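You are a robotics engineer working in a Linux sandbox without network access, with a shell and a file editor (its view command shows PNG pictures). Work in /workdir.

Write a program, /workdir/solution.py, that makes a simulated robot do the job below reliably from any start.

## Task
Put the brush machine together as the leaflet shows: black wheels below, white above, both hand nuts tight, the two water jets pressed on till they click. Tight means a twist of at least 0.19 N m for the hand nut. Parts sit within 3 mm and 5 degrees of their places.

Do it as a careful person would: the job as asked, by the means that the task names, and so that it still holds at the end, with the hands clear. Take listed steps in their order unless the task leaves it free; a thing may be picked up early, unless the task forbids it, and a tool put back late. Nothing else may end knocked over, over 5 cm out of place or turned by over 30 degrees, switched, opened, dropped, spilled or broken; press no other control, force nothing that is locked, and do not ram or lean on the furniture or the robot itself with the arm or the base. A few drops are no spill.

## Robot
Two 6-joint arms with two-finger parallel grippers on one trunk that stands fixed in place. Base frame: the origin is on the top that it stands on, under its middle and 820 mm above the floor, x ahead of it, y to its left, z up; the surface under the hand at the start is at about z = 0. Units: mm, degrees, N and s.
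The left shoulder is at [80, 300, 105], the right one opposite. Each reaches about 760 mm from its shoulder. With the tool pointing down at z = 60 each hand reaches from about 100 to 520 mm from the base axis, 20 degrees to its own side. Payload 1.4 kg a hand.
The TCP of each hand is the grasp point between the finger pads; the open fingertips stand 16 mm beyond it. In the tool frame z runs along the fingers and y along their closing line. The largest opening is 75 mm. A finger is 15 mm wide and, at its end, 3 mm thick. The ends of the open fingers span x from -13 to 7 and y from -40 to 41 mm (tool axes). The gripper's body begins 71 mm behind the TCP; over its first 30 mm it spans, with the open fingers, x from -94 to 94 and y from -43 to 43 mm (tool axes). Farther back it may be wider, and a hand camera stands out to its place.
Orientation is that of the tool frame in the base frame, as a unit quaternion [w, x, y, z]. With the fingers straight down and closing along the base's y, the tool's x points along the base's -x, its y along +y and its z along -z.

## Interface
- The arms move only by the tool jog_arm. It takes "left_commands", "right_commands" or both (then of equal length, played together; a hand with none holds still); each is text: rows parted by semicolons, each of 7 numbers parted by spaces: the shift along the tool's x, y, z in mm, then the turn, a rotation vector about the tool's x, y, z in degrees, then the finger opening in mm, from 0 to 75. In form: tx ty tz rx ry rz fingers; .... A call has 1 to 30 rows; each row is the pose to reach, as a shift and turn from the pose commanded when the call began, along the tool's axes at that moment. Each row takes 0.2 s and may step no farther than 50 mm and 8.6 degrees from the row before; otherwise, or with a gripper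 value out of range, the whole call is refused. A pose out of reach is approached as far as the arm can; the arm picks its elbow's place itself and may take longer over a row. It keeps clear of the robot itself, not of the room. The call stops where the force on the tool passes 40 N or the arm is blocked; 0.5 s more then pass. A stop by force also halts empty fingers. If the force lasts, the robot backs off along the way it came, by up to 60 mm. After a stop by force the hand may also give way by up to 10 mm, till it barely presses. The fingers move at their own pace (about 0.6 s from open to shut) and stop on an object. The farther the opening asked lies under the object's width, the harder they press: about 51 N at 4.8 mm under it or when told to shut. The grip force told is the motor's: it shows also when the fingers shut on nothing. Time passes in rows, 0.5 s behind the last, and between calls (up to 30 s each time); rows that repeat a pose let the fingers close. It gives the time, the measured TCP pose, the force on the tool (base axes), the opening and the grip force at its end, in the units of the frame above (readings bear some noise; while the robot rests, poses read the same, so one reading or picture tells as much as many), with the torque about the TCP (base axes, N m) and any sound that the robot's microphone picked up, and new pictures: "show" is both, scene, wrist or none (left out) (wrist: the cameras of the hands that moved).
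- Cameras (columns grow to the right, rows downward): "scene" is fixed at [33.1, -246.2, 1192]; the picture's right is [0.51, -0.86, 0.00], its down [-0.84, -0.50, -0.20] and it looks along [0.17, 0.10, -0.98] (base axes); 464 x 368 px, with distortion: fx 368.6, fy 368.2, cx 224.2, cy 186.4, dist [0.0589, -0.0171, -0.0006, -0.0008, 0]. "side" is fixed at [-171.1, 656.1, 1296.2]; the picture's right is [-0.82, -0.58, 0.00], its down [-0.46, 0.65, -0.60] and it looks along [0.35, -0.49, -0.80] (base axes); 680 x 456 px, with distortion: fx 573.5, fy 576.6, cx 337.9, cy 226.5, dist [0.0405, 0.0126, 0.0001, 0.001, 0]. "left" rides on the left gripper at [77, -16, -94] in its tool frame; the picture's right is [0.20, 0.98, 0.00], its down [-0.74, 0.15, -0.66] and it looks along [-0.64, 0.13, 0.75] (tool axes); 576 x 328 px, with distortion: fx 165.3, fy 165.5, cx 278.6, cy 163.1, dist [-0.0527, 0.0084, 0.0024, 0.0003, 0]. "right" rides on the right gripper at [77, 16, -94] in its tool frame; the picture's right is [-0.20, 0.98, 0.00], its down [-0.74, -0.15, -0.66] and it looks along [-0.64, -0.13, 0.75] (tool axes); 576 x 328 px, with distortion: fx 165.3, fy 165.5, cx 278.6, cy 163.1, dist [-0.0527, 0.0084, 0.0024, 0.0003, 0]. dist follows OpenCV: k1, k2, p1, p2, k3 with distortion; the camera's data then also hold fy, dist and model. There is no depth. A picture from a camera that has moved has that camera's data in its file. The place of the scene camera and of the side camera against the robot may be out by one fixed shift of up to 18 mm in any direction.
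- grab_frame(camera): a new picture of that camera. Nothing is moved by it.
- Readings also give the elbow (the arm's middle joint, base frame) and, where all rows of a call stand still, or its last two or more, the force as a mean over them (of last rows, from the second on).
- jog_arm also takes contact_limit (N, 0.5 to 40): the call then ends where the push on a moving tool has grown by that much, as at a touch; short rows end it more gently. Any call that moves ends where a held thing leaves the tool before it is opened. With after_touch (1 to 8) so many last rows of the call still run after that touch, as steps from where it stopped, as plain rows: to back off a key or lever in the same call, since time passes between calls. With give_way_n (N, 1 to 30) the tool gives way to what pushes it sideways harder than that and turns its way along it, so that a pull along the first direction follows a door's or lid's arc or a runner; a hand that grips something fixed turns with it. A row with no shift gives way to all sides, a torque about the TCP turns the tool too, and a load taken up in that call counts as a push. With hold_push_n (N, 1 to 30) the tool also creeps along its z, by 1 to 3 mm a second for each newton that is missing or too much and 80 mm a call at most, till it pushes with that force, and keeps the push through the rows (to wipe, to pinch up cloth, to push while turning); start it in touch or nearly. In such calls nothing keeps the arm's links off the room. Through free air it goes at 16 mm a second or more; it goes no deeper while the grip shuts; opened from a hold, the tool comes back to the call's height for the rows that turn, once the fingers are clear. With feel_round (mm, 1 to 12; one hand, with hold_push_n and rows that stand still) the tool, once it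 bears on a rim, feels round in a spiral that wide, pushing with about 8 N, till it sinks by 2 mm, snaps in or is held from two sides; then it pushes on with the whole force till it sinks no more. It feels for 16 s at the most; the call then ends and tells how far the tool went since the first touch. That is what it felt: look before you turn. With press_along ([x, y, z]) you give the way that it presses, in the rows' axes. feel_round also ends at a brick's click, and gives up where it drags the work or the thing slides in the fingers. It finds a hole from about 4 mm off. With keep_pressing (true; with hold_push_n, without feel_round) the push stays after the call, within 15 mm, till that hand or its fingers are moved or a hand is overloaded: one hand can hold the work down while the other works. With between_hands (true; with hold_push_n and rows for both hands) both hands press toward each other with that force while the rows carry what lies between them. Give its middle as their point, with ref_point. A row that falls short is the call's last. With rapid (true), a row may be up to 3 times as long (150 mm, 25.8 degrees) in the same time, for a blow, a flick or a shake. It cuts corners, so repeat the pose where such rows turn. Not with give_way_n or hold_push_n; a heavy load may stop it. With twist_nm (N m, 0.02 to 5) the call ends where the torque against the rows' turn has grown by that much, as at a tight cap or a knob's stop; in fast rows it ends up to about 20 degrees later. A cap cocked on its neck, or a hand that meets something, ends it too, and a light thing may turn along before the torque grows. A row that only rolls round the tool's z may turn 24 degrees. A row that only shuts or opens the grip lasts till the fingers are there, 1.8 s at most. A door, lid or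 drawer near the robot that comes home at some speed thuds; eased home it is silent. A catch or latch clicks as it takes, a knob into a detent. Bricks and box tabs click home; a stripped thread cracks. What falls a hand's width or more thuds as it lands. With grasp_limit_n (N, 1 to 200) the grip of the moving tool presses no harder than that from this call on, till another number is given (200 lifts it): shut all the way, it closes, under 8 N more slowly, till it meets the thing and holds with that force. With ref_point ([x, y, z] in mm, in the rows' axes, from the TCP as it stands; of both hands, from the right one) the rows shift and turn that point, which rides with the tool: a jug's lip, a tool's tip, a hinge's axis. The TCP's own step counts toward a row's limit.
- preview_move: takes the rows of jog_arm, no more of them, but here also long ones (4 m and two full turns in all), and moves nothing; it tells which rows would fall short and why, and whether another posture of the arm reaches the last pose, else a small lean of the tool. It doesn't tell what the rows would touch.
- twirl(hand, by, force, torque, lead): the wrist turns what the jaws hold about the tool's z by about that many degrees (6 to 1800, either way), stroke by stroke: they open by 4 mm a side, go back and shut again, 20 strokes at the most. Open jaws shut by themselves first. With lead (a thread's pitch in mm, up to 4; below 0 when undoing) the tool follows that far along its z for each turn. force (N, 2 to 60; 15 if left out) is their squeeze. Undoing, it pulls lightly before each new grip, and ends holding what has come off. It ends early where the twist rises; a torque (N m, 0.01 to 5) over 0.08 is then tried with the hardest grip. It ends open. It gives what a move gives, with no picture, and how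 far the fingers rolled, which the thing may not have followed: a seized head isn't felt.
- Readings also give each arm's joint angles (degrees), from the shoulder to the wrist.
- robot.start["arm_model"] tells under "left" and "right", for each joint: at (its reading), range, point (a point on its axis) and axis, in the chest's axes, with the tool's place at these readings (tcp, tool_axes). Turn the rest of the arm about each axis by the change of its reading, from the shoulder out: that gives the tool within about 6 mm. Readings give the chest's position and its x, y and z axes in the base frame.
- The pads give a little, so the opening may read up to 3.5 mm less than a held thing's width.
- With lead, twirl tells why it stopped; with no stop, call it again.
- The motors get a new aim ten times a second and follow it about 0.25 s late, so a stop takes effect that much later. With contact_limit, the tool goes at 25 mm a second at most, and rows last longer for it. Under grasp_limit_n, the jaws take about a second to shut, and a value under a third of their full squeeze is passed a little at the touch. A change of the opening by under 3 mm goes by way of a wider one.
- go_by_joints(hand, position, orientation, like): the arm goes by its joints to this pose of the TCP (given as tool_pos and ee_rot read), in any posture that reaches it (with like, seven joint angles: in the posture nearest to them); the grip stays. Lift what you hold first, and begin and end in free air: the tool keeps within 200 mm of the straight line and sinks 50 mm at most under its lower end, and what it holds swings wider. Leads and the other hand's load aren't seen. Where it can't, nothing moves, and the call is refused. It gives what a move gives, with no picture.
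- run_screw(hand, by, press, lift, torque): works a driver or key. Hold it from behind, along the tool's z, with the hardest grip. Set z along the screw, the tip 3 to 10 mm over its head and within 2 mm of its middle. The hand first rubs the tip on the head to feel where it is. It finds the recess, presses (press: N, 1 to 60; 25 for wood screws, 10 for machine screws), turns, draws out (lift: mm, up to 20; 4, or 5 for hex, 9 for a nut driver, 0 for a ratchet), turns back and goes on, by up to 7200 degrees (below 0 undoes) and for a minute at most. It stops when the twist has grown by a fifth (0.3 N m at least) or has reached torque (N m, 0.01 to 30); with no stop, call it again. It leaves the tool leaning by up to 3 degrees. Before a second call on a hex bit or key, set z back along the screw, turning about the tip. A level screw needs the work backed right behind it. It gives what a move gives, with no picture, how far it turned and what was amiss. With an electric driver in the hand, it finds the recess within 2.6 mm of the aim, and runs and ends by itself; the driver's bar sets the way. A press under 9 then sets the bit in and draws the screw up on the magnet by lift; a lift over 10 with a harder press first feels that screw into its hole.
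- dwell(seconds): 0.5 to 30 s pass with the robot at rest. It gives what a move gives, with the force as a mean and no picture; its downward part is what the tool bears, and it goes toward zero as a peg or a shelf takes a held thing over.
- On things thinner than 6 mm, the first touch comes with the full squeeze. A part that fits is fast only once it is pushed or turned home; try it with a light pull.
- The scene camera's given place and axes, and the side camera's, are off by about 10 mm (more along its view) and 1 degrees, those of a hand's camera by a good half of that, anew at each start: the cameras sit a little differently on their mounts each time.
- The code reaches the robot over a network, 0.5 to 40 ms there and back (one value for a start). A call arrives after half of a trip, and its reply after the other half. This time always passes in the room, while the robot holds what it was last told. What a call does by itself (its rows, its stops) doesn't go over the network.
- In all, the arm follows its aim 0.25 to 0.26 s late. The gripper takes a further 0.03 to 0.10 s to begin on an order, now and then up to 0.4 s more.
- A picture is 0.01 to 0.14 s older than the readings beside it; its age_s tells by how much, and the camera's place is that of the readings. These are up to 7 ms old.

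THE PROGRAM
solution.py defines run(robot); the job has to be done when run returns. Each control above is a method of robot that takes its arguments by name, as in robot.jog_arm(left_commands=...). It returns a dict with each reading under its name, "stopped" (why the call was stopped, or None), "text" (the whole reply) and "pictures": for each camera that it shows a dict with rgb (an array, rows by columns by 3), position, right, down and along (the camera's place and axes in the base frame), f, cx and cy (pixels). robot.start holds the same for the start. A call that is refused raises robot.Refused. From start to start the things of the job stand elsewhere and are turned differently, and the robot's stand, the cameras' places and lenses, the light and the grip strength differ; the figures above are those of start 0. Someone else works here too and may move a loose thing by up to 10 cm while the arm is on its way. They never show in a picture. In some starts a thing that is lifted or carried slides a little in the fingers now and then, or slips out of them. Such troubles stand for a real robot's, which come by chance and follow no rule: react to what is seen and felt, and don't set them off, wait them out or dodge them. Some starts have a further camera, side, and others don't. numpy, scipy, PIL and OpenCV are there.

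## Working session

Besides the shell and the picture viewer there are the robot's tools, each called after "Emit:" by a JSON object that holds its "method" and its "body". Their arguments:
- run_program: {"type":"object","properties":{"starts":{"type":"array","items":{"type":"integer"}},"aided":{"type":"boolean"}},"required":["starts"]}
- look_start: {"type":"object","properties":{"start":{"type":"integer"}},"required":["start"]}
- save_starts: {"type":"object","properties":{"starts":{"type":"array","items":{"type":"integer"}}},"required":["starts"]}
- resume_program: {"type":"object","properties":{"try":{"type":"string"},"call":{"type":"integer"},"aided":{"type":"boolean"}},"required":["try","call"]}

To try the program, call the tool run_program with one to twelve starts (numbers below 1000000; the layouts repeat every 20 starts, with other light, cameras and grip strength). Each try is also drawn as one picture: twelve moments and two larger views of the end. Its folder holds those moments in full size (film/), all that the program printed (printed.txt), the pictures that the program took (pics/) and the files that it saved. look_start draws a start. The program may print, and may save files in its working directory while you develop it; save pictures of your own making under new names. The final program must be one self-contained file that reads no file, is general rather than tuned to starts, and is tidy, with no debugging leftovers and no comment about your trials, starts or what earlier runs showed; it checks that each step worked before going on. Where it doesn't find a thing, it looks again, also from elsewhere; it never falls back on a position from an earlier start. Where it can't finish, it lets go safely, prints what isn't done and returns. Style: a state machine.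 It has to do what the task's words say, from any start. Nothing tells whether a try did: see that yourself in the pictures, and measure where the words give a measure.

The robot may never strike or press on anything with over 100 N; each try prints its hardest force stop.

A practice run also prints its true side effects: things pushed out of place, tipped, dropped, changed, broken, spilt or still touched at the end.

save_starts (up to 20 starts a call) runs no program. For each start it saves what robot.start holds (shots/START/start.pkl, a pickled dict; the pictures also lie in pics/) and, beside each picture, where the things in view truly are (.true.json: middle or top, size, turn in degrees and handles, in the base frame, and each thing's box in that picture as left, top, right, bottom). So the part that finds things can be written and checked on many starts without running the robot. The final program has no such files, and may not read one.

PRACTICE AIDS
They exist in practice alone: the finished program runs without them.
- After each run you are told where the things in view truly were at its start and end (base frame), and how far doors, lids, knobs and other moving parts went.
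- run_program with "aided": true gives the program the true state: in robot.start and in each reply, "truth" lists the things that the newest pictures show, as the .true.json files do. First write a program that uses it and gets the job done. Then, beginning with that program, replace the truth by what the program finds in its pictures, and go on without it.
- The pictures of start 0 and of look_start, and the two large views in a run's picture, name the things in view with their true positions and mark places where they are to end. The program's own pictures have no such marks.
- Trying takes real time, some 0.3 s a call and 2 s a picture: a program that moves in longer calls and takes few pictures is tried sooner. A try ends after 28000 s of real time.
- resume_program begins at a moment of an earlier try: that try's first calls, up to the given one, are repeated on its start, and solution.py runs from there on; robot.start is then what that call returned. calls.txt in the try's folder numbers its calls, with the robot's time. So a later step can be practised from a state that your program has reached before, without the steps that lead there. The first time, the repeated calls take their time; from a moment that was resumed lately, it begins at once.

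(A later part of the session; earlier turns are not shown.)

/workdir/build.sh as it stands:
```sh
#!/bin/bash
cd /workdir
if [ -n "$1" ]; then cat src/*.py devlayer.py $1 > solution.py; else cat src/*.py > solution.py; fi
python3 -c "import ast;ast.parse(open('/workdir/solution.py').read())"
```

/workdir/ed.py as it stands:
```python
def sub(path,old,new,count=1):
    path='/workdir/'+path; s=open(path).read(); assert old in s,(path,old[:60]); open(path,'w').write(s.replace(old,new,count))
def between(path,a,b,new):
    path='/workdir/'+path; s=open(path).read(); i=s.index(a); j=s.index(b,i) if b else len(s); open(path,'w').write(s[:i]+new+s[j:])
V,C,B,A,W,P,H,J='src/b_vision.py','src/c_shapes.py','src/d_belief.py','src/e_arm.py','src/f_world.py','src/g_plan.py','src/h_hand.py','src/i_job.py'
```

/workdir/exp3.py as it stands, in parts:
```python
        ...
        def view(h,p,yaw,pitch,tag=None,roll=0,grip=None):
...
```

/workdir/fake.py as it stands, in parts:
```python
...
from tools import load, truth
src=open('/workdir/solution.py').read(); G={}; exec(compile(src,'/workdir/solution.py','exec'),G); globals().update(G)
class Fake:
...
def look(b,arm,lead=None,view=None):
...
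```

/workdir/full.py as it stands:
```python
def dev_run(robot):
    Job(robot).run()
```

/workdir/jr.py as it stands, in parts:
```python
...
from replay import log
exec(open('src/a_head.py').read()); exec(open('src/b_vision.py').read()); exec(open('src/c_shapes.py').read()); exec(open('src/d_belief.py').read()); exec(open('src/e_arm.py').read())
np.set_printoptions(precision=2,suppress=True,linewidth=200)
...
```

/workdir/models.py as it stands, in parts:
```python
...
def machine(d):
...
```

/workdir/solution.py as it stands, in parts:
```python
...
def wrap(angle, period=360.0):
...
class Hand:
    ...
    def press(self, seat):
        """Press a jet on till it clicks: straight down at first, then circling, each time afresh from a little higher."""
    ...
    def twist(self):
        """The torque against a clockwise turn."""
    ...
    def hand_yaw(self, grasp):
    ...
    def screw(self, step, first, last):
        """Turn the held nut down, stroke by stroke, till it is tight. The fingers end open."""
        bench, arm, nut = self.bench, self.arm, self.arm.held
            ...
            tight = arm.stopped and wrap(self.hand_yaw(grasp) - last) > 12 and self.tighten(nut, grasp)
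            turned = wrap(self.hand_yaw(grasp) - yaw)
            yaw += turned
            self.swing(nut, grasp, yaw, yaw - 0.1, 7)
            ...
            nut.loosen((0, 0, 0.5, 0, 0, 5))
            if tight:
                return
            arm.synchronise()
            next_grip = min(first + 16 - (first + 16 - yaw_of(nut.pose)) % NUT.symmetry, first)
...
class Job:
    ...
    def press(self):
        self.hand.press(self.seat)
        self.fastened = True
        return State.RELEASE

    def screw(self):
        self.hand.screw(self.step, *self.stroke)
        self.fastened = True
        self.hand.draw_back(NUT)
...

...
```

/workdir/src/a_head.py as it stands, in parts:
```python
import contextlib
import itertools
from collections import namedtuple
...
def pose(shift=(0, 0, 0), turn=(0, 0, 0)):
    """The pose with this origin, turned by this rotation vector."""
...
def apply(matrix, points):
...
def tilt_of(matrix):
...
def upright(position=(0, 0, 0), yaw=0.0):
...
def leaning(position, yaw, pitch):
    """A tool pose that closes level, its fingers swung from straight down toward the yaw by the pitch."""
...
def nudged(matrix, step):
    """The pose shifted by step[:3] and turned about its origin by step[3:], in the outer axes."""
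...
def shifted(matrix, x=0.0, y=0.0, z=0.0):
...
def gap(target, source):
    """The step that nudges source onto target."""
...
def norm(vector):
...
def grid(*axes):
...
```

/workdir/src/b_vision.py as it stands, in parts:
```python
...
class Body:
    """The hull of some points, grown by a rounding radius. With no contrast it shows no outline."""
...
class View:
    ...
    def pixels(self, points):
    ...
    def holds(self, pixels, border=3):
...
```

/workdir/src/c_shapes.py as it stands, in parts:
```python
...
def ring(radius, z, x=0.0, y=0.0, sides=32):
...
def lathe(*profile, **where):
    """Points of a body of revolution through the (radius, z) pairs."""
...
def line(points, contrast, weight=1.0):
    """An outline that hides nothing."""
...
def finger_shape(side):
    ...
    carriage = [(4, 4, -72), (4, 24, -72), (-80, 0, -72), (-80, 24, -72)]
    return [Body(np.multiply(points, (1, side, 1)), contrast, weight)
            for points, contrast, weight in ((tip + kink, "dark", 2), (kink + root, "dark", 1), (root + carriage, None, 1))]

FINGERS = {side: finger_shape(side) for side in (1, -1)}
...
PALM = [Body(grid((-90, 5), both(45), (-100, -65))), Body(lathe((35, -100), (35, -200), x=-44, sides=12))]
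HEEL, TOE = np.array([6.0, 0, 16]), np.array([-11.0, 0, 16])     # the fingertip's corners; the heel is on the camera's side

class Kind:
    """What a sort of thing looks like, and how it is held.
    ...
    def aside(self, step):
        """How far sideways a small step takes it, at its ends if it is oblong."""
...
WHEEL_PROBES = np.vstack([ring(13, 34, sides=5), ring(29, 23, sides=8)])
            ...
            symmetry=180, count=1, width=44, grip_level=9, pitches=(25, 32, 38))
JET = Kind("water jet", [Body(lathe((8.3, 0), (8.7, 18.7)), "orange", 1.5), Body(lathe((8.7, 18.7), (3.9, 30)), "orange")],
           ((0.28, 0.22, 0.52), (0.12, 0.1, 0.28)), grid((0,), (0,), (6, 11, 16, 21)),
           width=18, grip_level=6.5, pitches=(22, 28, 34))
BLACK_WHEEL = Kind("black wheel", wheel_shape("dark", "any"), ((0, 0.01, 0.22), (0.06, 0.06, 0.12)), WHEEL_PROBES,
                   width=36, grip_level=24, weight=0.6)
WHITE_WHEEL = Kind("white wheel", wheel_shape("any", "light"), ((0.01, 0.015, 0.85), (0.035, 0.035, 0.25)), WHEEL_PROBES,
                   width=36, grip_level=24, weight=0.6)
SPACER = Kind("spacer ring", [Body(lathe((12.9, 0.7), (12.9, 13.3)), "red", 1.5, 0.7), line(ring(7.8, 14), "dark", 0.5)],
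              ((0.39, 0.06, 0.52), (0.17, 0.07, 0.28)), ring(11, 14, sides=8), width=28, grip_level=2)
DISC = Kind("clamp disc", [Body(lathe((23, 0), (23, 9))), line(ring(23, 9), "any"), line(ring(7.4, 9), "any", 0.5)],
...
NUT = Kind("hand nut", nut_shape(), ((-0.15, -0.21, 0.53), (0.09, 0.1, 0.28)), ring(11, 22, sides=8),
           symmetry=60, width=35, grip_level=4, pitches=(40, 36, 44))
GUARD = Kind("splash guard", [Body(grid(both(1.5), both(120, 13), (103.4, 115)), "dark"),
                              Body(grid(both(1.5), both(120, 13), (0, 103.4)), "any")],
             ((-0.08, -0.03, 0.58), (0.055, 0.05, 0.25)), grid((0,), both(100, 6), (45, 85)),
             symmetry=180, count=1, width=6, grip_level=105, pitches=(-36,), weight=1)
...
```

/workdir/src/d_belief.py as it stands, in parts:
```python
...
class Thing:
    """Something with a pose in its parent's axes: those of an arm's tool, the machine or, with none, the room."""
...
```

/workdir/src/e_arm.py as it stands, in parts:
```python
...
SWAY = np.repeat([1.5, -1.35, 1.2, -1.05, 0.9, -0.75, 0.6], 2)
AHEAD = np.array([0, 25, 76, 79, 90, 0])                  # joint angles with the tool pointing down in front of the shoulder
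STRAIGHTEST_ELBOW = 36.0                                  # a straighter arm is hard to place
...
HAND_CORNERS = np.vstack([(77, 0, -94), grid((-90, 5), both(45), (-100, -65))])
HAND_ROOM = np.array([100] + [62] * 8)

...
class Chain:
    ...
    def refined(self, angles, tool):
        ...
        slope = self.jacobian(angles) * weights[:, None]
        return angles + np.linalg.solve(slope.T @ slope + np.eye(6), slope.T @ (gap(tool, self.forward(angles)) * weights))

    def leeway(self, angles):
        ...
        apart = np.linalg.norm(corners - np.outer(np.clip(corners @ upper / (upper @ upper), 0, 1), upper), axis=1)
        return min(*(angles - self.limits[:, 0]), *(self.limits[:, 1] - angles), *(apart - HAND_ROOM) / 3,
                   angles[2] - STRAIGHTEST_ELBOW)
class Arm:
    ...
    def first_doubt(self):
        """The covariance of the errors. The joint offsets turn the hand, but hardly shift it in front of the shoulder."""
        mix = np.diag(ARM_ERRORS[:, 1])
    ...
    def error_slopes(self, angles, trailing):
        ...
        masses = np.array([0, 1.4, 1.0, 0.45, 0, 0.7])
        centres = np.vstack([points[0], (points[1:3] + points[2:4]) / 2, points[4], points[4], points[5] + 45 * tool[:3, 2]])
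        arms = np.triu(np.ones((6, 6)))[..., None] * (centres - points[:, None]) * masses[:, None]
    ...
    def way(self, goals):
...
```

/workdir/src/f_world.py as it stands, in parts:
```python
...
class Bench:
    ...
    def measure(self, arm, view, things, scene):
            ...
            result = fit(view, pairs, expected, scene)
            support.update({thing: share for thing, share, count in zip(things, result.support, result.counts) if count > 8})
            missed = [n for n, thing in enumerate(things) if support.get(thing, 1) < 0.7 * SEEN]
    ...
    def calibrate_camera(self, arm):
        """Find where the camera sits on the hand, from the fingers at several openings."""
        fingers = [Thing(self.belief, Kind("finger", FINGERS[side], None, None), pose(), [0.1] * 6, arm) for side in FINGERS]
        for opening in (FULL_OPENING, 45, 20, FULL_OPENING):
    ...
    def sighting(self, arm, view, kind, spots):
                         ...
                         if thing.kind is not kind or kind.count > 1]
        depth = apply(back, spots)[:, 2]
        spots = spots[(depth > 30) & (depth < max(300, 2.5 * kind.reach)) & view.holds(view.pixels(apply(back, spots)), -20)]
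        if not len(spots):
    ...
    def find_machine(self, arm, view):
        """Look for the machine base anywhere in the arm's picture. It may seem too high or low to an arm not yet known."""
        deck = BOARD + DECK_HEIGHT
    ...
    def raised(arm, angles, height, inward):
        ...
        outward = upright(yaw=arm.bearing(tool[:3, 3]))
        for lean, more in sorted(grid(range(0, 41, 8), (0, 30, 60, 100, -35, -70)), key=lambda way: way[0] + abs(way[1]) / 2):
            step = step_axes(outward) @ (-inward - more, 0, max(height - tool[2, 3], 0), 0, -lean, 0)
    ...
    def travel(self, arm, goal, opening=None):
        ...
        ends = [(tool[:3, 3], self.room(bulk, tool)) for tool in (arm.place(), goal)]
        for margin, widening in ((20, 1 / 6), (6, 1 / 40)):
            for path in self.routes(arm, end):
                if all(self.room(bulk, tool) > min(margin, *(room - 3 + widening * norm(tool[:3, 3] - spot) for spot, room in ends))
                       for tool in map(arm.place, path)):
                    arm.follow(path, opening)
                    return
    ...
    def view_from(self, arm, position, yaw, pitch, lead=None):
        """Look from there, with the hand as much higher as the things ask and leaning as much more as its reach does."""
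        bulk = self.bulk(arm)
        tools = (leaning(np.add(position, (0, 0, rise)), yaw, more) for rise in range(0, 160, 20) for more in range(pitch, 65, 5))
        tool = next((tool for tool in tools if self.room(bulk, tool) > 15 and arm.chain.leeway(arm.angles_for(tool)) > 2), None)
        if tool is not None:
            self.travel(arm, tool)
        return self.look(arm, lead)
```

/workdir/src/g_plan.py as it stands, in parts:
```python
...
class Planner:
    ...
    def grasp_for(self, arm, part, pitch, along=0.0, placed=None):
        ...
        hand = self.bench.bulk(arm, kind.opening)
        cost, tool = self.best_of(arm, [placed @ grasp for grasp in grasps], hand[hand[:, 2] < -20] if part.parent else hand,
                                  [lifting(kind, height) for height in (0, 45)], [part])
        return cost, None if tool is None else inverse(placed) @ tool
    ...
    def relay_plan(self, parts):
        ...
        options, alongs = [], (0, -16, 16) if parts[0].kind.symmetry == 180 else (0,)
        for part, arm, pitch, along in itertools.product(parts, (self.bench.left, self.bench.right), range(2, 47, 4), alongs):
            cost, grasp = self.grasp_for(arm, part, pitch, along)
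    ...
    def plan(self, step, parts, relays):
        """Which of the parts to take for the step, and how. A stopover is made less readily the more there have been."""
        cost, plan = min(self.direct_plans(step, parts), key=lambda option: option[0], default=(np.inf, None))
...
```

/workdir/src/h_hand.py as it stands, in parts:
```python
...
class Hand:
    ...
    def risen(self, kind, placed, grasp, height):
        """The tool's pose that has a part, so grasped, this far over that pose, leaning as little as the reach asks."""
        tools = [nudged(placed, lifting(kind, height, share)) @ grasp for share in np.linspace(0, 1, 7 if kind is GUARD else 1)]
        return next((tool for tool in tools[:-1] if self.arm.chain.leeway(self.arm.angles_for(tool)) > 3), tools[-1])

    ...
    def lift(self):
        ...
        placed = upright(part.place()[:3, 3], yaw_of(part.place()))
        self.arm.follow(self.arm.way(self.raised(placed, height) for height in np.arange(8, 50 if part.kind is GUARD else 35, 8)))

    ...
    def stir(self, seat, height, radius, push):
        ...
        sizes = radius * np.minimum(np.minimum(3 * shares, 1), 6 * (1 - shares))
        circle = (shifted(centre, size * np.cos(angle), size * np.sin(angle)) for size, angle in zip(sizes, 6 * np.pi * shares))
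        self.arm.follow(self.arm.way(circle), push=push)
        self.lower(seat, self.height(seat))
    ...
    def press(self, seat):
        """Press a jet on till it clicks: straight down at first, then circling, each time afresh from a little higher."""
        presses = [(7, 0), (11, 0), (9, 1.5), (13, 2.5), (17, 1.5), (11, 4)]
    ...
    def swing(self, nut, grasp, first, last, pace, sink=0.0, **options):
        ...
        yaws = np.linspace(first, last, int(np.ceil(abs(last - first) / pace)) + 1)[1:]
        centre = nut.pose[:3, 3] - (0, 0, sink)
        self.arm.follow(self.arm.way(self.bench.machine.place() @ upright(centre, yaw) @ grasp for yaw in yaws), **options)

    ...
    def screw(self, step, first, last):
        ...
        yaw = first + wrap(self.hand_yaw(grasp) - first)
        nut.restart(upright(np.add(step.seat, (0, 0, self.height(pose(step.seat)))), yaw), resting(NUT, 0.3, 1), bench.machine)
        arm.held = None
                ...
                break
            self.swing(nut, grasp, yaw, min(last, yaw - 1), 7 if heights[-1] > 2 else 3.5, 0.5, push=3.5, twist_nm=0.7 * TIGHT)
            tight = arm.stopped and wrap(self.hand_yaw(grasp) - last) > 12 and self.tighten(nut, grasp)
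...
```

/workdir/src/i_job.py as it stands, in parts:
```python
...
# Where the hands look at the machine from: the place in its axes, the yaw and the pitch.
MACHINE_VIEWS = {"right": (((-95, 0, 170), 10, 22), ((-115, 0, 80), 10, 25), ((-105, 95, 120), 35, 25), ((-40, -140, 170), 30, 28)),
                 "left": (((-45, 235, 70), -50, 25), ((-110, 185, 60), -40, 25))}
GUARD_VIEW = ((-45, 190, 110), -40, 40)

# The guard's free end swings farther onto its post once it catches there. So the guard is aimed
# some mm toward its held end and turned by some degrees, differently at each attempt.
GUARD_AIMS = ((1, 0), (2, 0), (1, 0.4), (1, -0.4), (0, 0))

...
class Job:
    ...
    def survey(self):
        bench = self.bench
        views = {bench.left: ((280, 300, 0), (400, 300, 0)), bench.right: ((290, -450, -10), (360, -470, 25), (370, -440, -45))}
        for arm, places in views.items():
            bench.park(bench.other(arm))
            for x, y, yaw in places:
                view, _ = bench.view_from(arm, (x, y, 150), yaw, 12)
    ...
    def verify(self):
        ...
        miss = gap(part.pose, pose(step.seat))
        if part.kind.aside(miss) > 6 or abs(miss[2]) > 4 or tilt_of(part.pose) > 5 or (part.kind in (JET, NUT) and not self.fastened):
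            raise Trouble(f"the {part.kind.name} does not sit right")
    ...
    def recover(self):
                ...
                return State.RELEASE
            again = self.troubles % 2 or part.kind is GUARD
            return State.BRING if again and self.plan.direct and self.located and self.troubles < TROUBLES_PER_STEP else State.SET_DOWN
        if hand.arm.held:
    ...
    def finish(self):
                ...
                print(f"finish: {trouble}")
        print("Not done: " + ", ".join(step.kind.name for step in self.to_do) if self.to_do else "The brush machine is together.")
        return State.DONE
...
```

```bash
cd /workdir && cp -r src old/src_012b && cat > tmp/p4.py <<'EOF'
import sys; sys.path.insert(0,'/workdir')
from ed import *
sub('src/a_head.py','import contextlib\n','''"""Puts the brush machine together in the order of its leaflet.

The hand cameras find the machine and its parts by fitting their outlines, and the same pictures teach
a filter where the soft arms truly are. A state machine (Job) takes each part, lines it up, lowers,
presses or screws it home, looks whether it sits, and goes round again after a trouble.
"""
import contextlib
''')
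sub(C,'''    return [Body(np.multiply(points, (1, side, 1)), contrast, weight)
            for points, contrast, weight in ((tip + kink, "dark", 2), (kink + root, "dark", 1), (root + carriage, None, 1))]''',
'''    pieces = (tip + kink, "dark", 2), (kink + root, "dark", 1), (root + carriage, None, 1)
    return [Body(np.multiply(points, (1, side, 1)), contrast, weight) for points, contrast, weight in pieces]''')
sub(C,'''HEEL, TOE = np.array([6.0, 0, 16]), np.array([-11.0, 0, 16])     # the fingertip's corners; the heel is on the camera's side''',
'''HEEL, TOE = np.array([6.0, 0, 16]), np.array([-11.0, 0, 16])     # fingertip corners, the heel on the camera's side''')
sub(C,'''JET = Kind("water jet", [Body(lathe((8.3, 0), (8.7, 18.7)), "orange", 1.5), Body(''','''JET = Kind("water jet", [Body(lathe((8.3, 0), (8.7, 18.7)), "orange", 1.5),
                         Body(''')
sub(C,'''((0, 0.01, 0.22), (0.06, 0.06, 0.12)), WHEEL_PROBES,
                   width''','''((0, 0.01, 0.22), (0.06, 0.06, 0.12)),
                   WHEEL_PROBES, width''')
sub(C,'''(0.035, 0.035, 0.25)), WHEEL_PROBES,
                   width''','''(0.035, 0.035, 0.25)),
                   WHEEL_PROBES, width''')
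sub(C,'''"red", 1.5, 0.7), line(ring(7.8''','''"red", 1.5, 0.7),
                              line(ring(7.8''')
sub(A,'# joint angles with the tool pointing down in front of the shoulder','# the tool pointing down, in front of the shoulder')
sub(A,'''        return angles + np.linalg.solve(slope.T @ slope + np.eye(6), slope.T @ (gap(tool, self.forward(angles)) * weights))''',
'''        miss = gap(tool, self.forward(angles)) * weights
        return angles + np.linalg.solve(slope.T @ slope + np.eye(6), slope.T @ miss)''')
sub(A,'The covariance of the errors. The joint offsets turn the hand, but hardly shift it in front of the shoulder.',"The errors' covariance. The joint offsets turn the hand, but hardly shift it in front of the shoulder.")
sub(A,'''        centres = np.vstack([points[0], (points[1:3] + points[2:4]) / 2, points[4], points[4], points[5] + 45 * tool[:3, 2]])''',
'''        centres = np.vstack([points[0], (points[1:3] + points[2:4]) / 2, points[[4, 4]], points[5] + 45 * tool[:3, 2]])''')
sub(W,'''            support.update({thing: share for thing, share, count in zip(things, result.support, result.counts) if count > 8})''',
'''            support.update({thing: result.support[n] for n, thing in enumerate(things) if result.counts[n] > 8})''')
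sub(W,'''        fingers = [Thing(self.belief, Kind("finger", FINGERS[side], None, None), pose(), [0.1] * 6, arm) for side in FINGERS]''',
'''        fingers = [Thing(self.belief, Kind("finger", shape, None, None), pose(), [0.1] * 6, arm)
                   for shape in FINGERS.values()]''')
sub(W,'''        depth = apply(back, spots)[:, 2]
        spots = spots[(depth > 30) & (depth < max(300, 2.5 * kind.reach)) & view.holds(view.pixels(apply(back, spots)), -20)]''',
'''        seen = apply(back, spots)
        near = (seen[:, 2] > 30) & (seen[:, 2] < max(300, 2.5 * kind.reach))
        spots = spots[near & view.holds(view.pixels(seen), -20)]''')
sub(W,"Look for the machine base anywhere in the arm's picture. It may seem too high or low to an arm not yet known.","Look for the machine base all over the picture. To an arm not yet known it may seem too high or low.")
sub(W,'''        for lean, more in sorted(grid(range(0, 41, 8), (0, 30, 60, 100, -35, -70)), key=lambda way: way[0] + abs(way[1]) / 2):''',
'''        ways = grid(range(0, 41, 8), (0, 30, 60, 100, -35, -70))
        for lean, more in sorted(ways, key=lambda way: way[0] + abs(way[1]) / 2):''')
sub(W,'''        for margin, widening in ((20, 1 / 6), (6, 1 / 40)):
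            for path in self.routes(arm, end):
                if all(self.room(bulk, tool) > min(margin, *(room - 3 + widening * norm(tool[:3, 3] - spot) for spot, room in ends))
                       for tool in map(arm.place, path)):
''','''
        def free(tool, margin, widening):
            """Near its ends a path needs little more room than they have."""
            narrowed = (room - 3 + widening * norm(tool[:3, 3] - spot) for spot, room in ends)
            return self.room(bulk, tool) > min(margin, *narrowed)

        for margin, widening in ((20, 1 / 6), (6, 1 / 40)):
            for path in self.routes(arm, end):
                if all(free(arm.place(angles), margin, widening) for angles in path):
''')
sub(W,"Look from there, with the hand as much higher as the things ask and leaning as much more as its reach does.","Look from there, with the hand as much higher as the things ask, and leaning as its reach asks.")
sub(W,'''        tools = (leaning(np.add(position, (0, 0, rise)), yaw, more) for rise in range(0, 160, 20) for more in range(pitch, 65, 5))
        tool = next((tool for tool in tools if self.room(bulk, tool) > 15 and arm.chain.leeway(arm.angles_for(tool)) > 2), None)
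        if tool is not None:
            self.travel(arm, tool)
        return self.look(arm, lead)
''','''        for rise, more in itertools.product(range(0, 160, 20), range(pitch, 65, 5)):
            tool = leaning(np.add(position, (0, 0, rise)), yaw, more)
            if self.room(bulk, tool) > 15 and arm.chain.leeway(arm.angles_for(tool)) > 2:
                self.travel(arm, tool)
                break
        return self.look(arm, lead)


''')
sub(P,'''        cost, tool = self.best_of(arm, [placed @ grasp for grasp in grasps], hand[hand[:, 2] < -20] if part.parent else hand,
                                  [lifting(kind, height) for height in (0, 45)], [part])''',
'''        bulk, lifts = hand[hand[:, 2] < -20] if part.parent else hand, [lifting(kind, height) for height in (0, 45)]
        cost, tool = self.best_of(arm, [placed @ grasp for grasp in grasps], bulk, lifts, [part])''')
sub(P,'''        for part, arm, pitch, along in itertools.product(parts, (self.bench.left, self.bench.right), range(2, 47, 4), alongs):''',
'''        arms = self.bench.left, self.bench.right
        for part, arm, pitch, along in itertools.product(parts, arms, range(2, 47, 4), alongs):''')
sub(P,"Which of the parts to take for the step, and how. A stopover is made less readily the more there have been.","Which part to take for the step, and how. A stopover is made less readily the more there have been.")
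sub(H,'''        tools = [nudged(placed, lifting(kind, height, share)) @ grasp for share in np.linspace(0, 1, 7 if kind is GUARD else 1)]
''','''        shares = np.linspace(0, 1, 7 if kind is GUARD else 1)
        tools = [nudged(placed, lifting(kind, height, share)) @ grasp for share in shares]
''')
sub(H,'''        self.arm.follow(self.arm.way(self.raised(placed, height) for height in np.arange(8, 50 if part.kind is GUARD else 35, 8)))''',
'''        heights = np.arange(8, 50 if part.kind is GUARD else 35, 8)
        self.arm.follow(self.arm.way(self.raised(placed, height) for height in heights))''')
sub(H,'''        circle = (shifted(centre, size * np.cos(angle), size * np.sin(angle)) for size, angle in zip(sizes, 6 * np.pi * shares))
        self.arm.follow(self.arm.way(circle), push=push)''','''        circle = zip(sizes * np.cos(6 * np.pi * shares), sizes * np.sin(6 * np.pi * shares))
        self.arm.follow(self.arm.way(shifted(centre, x, y) for x, y in circle), push=push)''')
sub(H,"Press a jet on till it clicks: straight down at first, then circling, each time afresh from a little higher.","Press a jet on till it clicks: straight down at first, then circling, each time from a little higher.")
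sub(H,'''        centre = nut.pose[:3, 3] - (0, 0, sink)
        self.arm.follow(self.arm.way(self.bench.machine.place() @ upright(centre, yaw) @ grasp for yaw in yaws), **options)''',
'''        frame, centre = self.bench.machine.place(), nut.pose[:3, 3] - (0, 0, sink)
        self.arm.follow(self.arm.way(frame @ upright(centre, yaw) @ grasp for yaw in yaws), **options)''')
sub(H,'''        nut.restart(upright(np.add(step.seat, (0, 0, self.height(pose(step.seat)))), yaw), resting(NUT, 0.3, 1), bench.machine)''',
'''        on_shaft = shifted(upright(step.seat, yaw), z=self.height(pose(step.seat)))
        nut.restart(on_shaft, resting(NUT, 0.3, 1), bench.machine)''')
sub(H,'''            self.swing(nut, grasp, yaw, min(last, yaw - 1), 7 if heights[-1] > 2 else 3.5, 0.5, push=3.5, twist_nm=0.7 * TIGHT)''',
'''            pace = 7 if heights[-1] > 2 else 3.5
            self.swing(nut, grasp, yaw, min(last, yaw - 1), pace, sink=0.5, push=3.5, twist_nm=0.7 * TIGHT)''')
open('/workdir/'+H,'a').write('\n\n')
sub(J,'''MACHINE_VIEWS = {"right": (((-95, 0, 170), 10, 22), ((-115, 0, 80), 10, 25), ((-105, 95, 120), 35, 25), ((-40, -140, 170), 30, 28)),
''','''MACHINE_VIEWS = {"right": (((-95, 0, 170), 10, 22), ((-115, 0, 80), 10, 25),
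                           ((-105, 95, 120), 35, 25), ((-40, -140, 170), 30, 28)),
''')
sub(J,'''GUARD_VIEW = ((-45, 190, 110), -40, 40)
''','''GUARD_VIEW = ((-45, 190, 110), -40, 40)

# Where each hand first looks over its side of the table from: x, y and the yaw.
TABLE_VIEWS = {"left": ((280, 300, 0), (400, 300, 0)), "right": ((290, -450, -10), (360, -470, 25), (370, -440, -45))}
''')
sub(J,'''        views = {bench.left: ((280, 300, 0), (400, 300, 0)), bench.right: ((290, -450, -10), (360, -470, 25), (370, -440, -45))}
        for arm, places in views.items():
            bench.park(bench.other(arm))
            for x, y, yaw in places:''','''        for arm in (bench.left, bench.right):
            bench.park(bench.other(arm))
            for x, y, yaw in TABLE_VIEWS[arm.side]:''')
sub(J,'''        if part.kind.aside(miss) > 6 or abs(miss[2]) > 4 or tilt_of(part.pose) > 5 or (part.kind in (JET, NUT) and not self.fastened):''',
'''        loose = part.kind in (JET, NUT) and not self.fastened
        if loose or part.kind.aside(miss) > 6 or abs(miss[2]) > 4 or tilt_of(part.pose) > 5:''')
sub(J,'''            again = self.troubles % 2 or part.kind is GUARD
            return State.BRING if again and self.plan.direct and self.located and self.troubles < TROUBLES_PER_STEP else State.SET_DOWN''',
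'''            may_go_on = self.plan.direct and self.located and self.troubles < TROUBLES_PER_STEP
            same_grip = self.troubles % 2 or part.kind is GUARD
            return State.BRING if may_go_on and same_grip else State.SET_DOWN''')
sub(J,'''        print("Not done: " + ", ".join(step.kind.name for step in self.to_do) if self.to_do else "The brush machine is together.")''',
'''        undone = ", ".join(step.kind.name for step in self.to_do)
        print(f"Not done: {undone}" if undone else "The brush machine is together.")''')
EOF
python3 tmp/p4.py; for f in src/*.py; do awk -v f=$f '{ if (length($0)>120) print f":"NR": "$0 }' $f; done; ./build.sh full.py; export OMP_NUM_THREADS=1;  (timeout 500 python3 fake.py 2 -7.5 > tmp/f2.txt 2>&1; grep -E 'plan|cpu' tmp/trace.txt | cut -c1-150 >> tmp/f2.txt) & (sleep 60; timeout 460 python3 fake.py 13 5 > tmp/f5.txt 2>&1) ; wait; cat tmp/f2.txt tmp/f5.txt
```

```text
842 1431 The brush machine is together.
37 62   plan splpan left direct False at [449. 336.  12.] head 1 pitch 14 q [-5. 27. 93. 54. 89. -4.]
55 97   plan splpan right direct True at [225.  56.  -0.] head 90 pitch 38 q [ 59.  11. 123.  20.  71. -25.]
89 163   plan solbru right direct True at [ 424. -361.   12.] head 0 pitch 25 q [-10.  12. 112.  38.  86.  -9.]
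112 202   plan watjet right direct True at [254. 207.  12.] head 76 pitch 34 q [68. 41. 72. 40. 85. -6.]
133 235   plan watjet left direct True at [253. 262.  12.] head -74 pitch 34 q [ -6. -18. 142.  58.  57. -78.]
156 278   plan blawhe left direct True at [334. 399.  12.] head 46 pitch 44 q [ -9. -18. 144.  24. 115.  28.]
187 330   plan blawhe left direct False at [337. 279.  12.] head 1 pitch 14 q [  4.   2. 119.  53.  91.   5.]
204 360   plan blawhe right direct True at [304.4  56.2   0. ] head 55 pitch 38 q [ 55.  14. 113.  21.  89.   1.]
235 416   plan sparin left direct True at [250. 397.  12.] head 91 pitch 44 q [ -2. -11. 141.  57. 134.  89.]
264 468   plan sparin left direct False at [252. 327.  12.] head -59 pitch 14 q [ -7. -14. 138.  58.  77. -65.]
281 500   plan sparin right direct True at [224.4  56.2   0. ] head 60 pitch 32 q [ 65.  13. 119.  24.  92.   5.]
309 552   plan whiwhe right direct True at [ 429. -449.   12.] head -15 pitch 38 q [-23.   7. 120.  23.  85.  -7.]
335 597   plan whiwhe right direct True at [ 429. -554.   12.] head -30 pitch 38 q [-35.  17. 107.  25.  87.  -4.]
361 641   plan cladis right direct True at [ 331. -456.   12.] head -15 pitch 32 q [-33.  -4. 134.  27.  81. -15.]
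384 680   plan cladis right direct True at [ 331. -376.   12.] head 0 pitch 32 q [-19. -11. 140.  28.  80. -16.]
407 719   plan hannut right direct True at [ 267. -556.   12.] head -30 pitch 40 q [-57.  -6. 138.  18.  74. -22.]
571 1005   plan hannut right direct True at [ 267. -476.   12.] head -90 pitch 40 q [-25.  -8. 138.  39. 126.  59.]
802 1350   plan splgua right direct True at [ 519. -466.   12.] head 90 pitch 36 q [ -14.   47.   51.   80.  125. -107.]
842 1431 cpu 67
731 1354 The brush machine is together.
```

```bash
cd /workdir && sed -i 's/HAND_ROOM = np.array(\[100\] + \[62\] \* 8)/HAND_ROOM = np.array([97] + [64] * 8)/; s/\*(apart - HAND_ROOM) \/ 3,/*(apart - HAND_ROOM) \/ 2,/' src/e_arm.py && grep -n HAND_ROOM src/e_arm.py; ./build.sh full.py; export OMP_NUM_THREADS=1;  (timeout 500 python3 fake.py 2 -7.5 > tmp/f2.txt 2>&1; grep -E 'plan|cpu' tmp/trace.txt | cut -c1-150 >> tmp/f2.txt) & (sleep 60; timeout 460 python3 fake.py 13 0 > tmp/f5.txt 2>&1; grep -E 'plan|cpu' tmp/trace.txt | cut -c1-150 >> tmp/f5.txt) ; wait; cat tmp/f2.txt tmp/f5.txt; grep -h ' plan ' runs/012_start82/trace.txt | cut -c1-150
```

```text
14:HAND_ROOM = np.array([97] + [64] * 8)
97:        return min(*(angles - self.limits[:, 0]), *(self.limits[:, 1] - angles), *(apart - HAND_ROOM) / 2,
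839 1425 The brush machine is together.
37 62   plan splpan left direct False at [449. 336.  12.] head 1 pitch 14 q [-5. 27. 93. 54. 89. -4.]
55 97   plan splpan right direct True at [225.  56.  -0.] head 90 pitch 38 q [ 59.  11. 123.  20.  71. -25.]
89 163   plan solbru right direct True at [ 424. -361.   12.] head 0 pitch 25 q [-10.  12. 112.  38.  86.  -9.]
112 202   plan watjet right direct True at [254. 207.  12.] head 76 pitch 34 q [68. 41. 72. 40. 85. -6.]
133 236   plan watjet left direct True at [253. 262.  12.] head 46 pitch 34 q [ 28. -21. 144.  55. 122.  71.]
155 278   plan blawhe left direct True at [334. 399.  12.] head 1 pitch 44 q [-27. -20. 146.  21.  72. -20.]
186 331   plan blawhe left direct False at [337. 279.  12.] head 1 pitch 14 q [  4.   2. 119.  53.  91.   5.]
203 362   plan blawhe right direct True at [304.3  56.2   0. ] head 55 pitch 38 q [ 55.  14. 113.  21.  89.   1.]
234 418   plan sparin left direct True at [250. 397.  12.] head -29 pitch 44 q [-51. -18. 146.  50.  48. -76.]
261 465   plan sparin left direct False at [252. 327.  12.] head -44 pitch 14 q [ -7. -14. 139.  55.  79. -50.]
278 496   plan sparin right direct True at [224.3  56.1   0. ] head 65 pitch 32 q [ 65.  12. 119.  24.  89.   0.]
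306 549   plan whiwhe right direct True at [ 429. -449.   12.] head -15 pitch 38 q [-23.   7. 120.  23.  85.  -7.]
332 592   plan whiwhe right direct True at [ 429. -554.   12.] head -30 pitch 38 q [-35.  17. 107.  25.  87.  -4.]
358 636   plan cladis right direct True at [ 331. -456.   12.] head -15 pitch 32 q [-33.  -4. 134.  27.  81. -15.]
381 675   plan cladis right direct True at [ 331. -376.   12.] head 0 pitch 32 q [-19. -11. 140.  28.  80. -16.]
404 714   plan hannut right direct True at [ 267. -556.   12.] head -30 pitch 40 q [-57.  -6. 138.  18.  74. -22.]
568 1000   plan hannut right direct True at [ 267. -476.   12.] head -90 pitch 40 q [-25.  -8. 138.  39. 126.  59.]
799 1345   plan splgua right direct True at [ 519. -466.   12.] head 90 pitch 36 q [ -14.   47.   51.   80.  125. -107.]
839 1425 cpu 64
758 1363 The brush machine is together.
36 62   plan splpan left direct False at [428. 326.  12.] head -3 pitch 14 q [-4. 22. 99. 45. 88. -7.]
54 96   plan splpan right direct True at [224.7  56.4   0. ] head 90 pitch 32 q [ 61.  14. 116.  21.  74. -25.]
88 163   plan solbru right direct True at [ 424. -361.   12.] head 0 pitch 25 q [-10.  12. 112.  31.  86.  -9.]
111 203   plan watjet right direct True at [225. 211.  12.] head 72 pitch 34 q [72. 39. 75. 31. 89.  0.]
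132 236   plan watjet left direct True at [228. 266.  12.] head -78 pitch 34 q [ -9. -22. 144.  57.  56. -86.]
155 279   plan blawhe left direct True at [319. 396.  12.] head -18 pitch 44 q [-35. -16. 142.  25.  57. -44.]
186 335   plan blawhe left direct False at [313. 277.  12.] head -3 pitch 14 q [  5.  -3. 124.  45.  90.   2.]
203 365   plan blawhe right direct True at [224.5  56.2   0. ] head 60 pitch 38 q [ 66.   6. 123.  12.  93.   5.]
234 423   plan sparin left direct True at [235. 401.  12.] head -33 pitch 44 q [-56. -15. 143.  50.  47. -88.]
262 472   plan sparin left direct False at [231. 331.  12.] head -48 pitch 14 q [ -9. -19. 142.  50.  78. -56.]
279 504   plan sparin right direct True at [224.4  56.2   0. ] head 65 pitch 32 q [ 65.  12. 119.  16.  89.   0.]
307 556   plan whiwhe right direct True at [ 429. -449.   12.] head -15 pitch 32 q [-23.  11. 112.  25.  86.  -7.]
333 599   plan whiwhe right direct True at [ 429. -554.   12.] head -30 pitch 32 q [-35.  22.  99.  28.  88.  -4.]
359 644   plan cladis right direct True at [ 331. -456.   12.] head -15 pitch 32 q [-32.  -4. 134.  19.  81. -15.]
382 682   plan cladis right direct True at [ 331. -376.   12.] head 0 pitch 32 q [-19. -11. 140.  21.  80. -16.]
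405 721   plan hannut right direct True at [ 267. -556.   12.] head -30 pitch 40 q [-57.  -6. 138.  11.  74. -22.]
569 1007   plan hannut right direct True at [ 267. -476.   12.] head -30 pitch 36 q [-43. -18. 146.  17.  83. -11.]
718 1282   plan splgua right direct True at [ 519. -466.   12.] head 90 pitch 36 q [ -14.   47.   51.   72.  125. -107.]
758 1363 cpu 65
66 130   plan splpan left direct False at [446.5 333.4  12. ] head 1 pitch 14 q [-6. 29. 89. 51. 87. -3.]
88 186   plan splpan right direct True at [222.5  50.1   0. ] head 90 pitch 38 q [ 55.  13. 120.  21.  68. -26.]
128 275   plan solbru right direct True at [ 419.1 -367.6   12.2] head -0 pitch 25 q [-10.  17. 106.  39.  85.  -7.]
151 321   plan watjet right direct True at [251.9 206.   12. ] head 75 pitch 34 q [65. 43. 68. 41. 83. -6.]
177 375   plan watjet left direct True at [251.4 260.3  12. ] head -60 pitch 34 q [ -6. -22. 145.  46.  58. -60.]
212 456   plan blawhe left direct True at [333.4 396.2  12. ] head 15 pitch 44 q [-22. -19. 146.  13.  84.  -4.]
248 534   plan blawhe left direct False at [335.2 276.1  11.6] head -0 pitch 14 q [  3.   4. 117.  48.  89.   5.]
267 581   plan blawhe right direct True at [302.7  50.7   0. ] head 55 pitch 38 q [ 51.  17. 111.  21.  87.  -0.]
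302 654   plan sparin left direct True at [249.4 394.   12.4] head -30 pitch 44 q [-50. -16. 144.  44.  46. -74.]
336 726   plan sparin left direct False at [250.8 324.9  12.2] head 45 pitch 14 q [-10. -12. 137.  47.  96.  36.]
353 767   plan sparin right direct True at [222.   52.5   0. ] head 65 pitch 32 q [ 61.  14. 117.  23.  87.  -1.]
384 834   plan whiwhe right direct True at [ 423.6 -560.2   12.1] head -30 pitch 38 q [-34.  22. 101.  25.  87.  -1.]
415 901   plan whiwhe right direct True at [ 423.9 -455.    12. ] head -30 pitch 38 q [-19.  12. 114.  23.  96.  10.]
443 957   plan cladis right direct True at [ 325.9 -461.3   11.9] head -15 pitch 32 q [-31.   1. 129.  25.  81. -11.]
467 1005   plan cladis right direct True at [ 326.2 -381.3   11.9] head 0 pitch 32 q [-18.  -5. 135.  26.  80. -14.]
491 1052   plan hannut right direct True at [ 261.2 -561.3   12.1] head -30 pitch 40 q [-53.  -1. 135.  16.  75. -16.]
666 1416   plan hannut right direct True at [ 261.7 -481.3   12. ] head -30 pitch 40 q [-40. -15. 147.  16.  83.  -6.]
836 1778   plan splgua right direct True at [ 514.4 -472.7   11.8] head 90 pitch 36 q [ -14.   59.   28.   89.  125. -104.]
```

```bash
cd /workdir && ls runs/012_start60 | head -20; sed -n '1,5p;190,196p' runs/012_start60/calls.txt | cut -c1-250; cp -r src old/src_013; ./build.sh; python3 -c "
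import importlib.util,sys
s=importlib.util.spec_from_file_location('s','/workdir/solution.py'); m=importlib.util.module_from_spec(s); s.loader.exec_module(m); print(m.run)"; grep -nE 'truth|pickle|open\(' solution.py; wc -l solution.py; md5sum solution.py
```

```text
calls.txt
film
film.png
log.pkl
pics
printed.txt
solution.py
trace.txt
1 1.4 s jog_arm
2 4.1 s jog_arm
3 4.8 s go_by_joints
4 7.1 s jog_arm
5 8.1 s jog_arm
190 396.5 s grab_frame
191 404.0 s jog_arm
192 408.2 s jog_arm
193 408.2 s grab_frame
194 409.8 s jog_arm
195 411.6 s jog_arm
196 411.6 s grab_frame
<function run at 0x7efc6563df80>
2000 solution.py
3c9d9e0be394347ee848507a57abb190  solution.py
```

```bash
cd /workdir && cat > tmp/p5.py <<'EOF'
import sys; sys.path.insert(0,'/workdir')
from ed import *
sub(H,'''till it is tight. The fingers end open."""''','''till it is tight. Tells the twist; the fingers end open."""''')
sub(H,'''            turned = wrap(self.hand_yaw(grasp) - yaw)
''','''            twist, turned = self.twist(), wrap(self.hand_yaw(grasp) - yaw)
''')
sub(H,'''            if tight:
                return
''','''            if tight:
                return twist
''')
sub(J,'''        self.hand.screw(self.step, *self.stroke)
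''','''        twist = self.hand.screw(self.step, *self.stroke)
        print(f"The hand nut is tight: the wrist reads {twist:.2f} N m.")
''')
sub(J,'''        self.hand.press(self.seat)
''','''        self.hand.press(self.seat)
        print("The water jet has clicked on.")
''')
EOF
python3 tmp/p5.py; ./build.sh full.py; OMP_NUM_THREADS=1 timeout 400 python3 fake.py 11; rm -rf old/src_013; cp -r src old/src_013; ./build.sh; awk 'length($0)>120' solution.py; md5sum solution.py
```

```text
128 231 The water jet has clicked on.
151 272 The water jet has clicked on.
572 1011 The hand nut is tight: the wrist reads 2.50 N m.
709 1281 The hand nut is tight: the wrist reads 2.50 N m.
752 1363 The brush machine is together.
2ebe054f8f31b16f4d4ef64116575cee  solution.py
```

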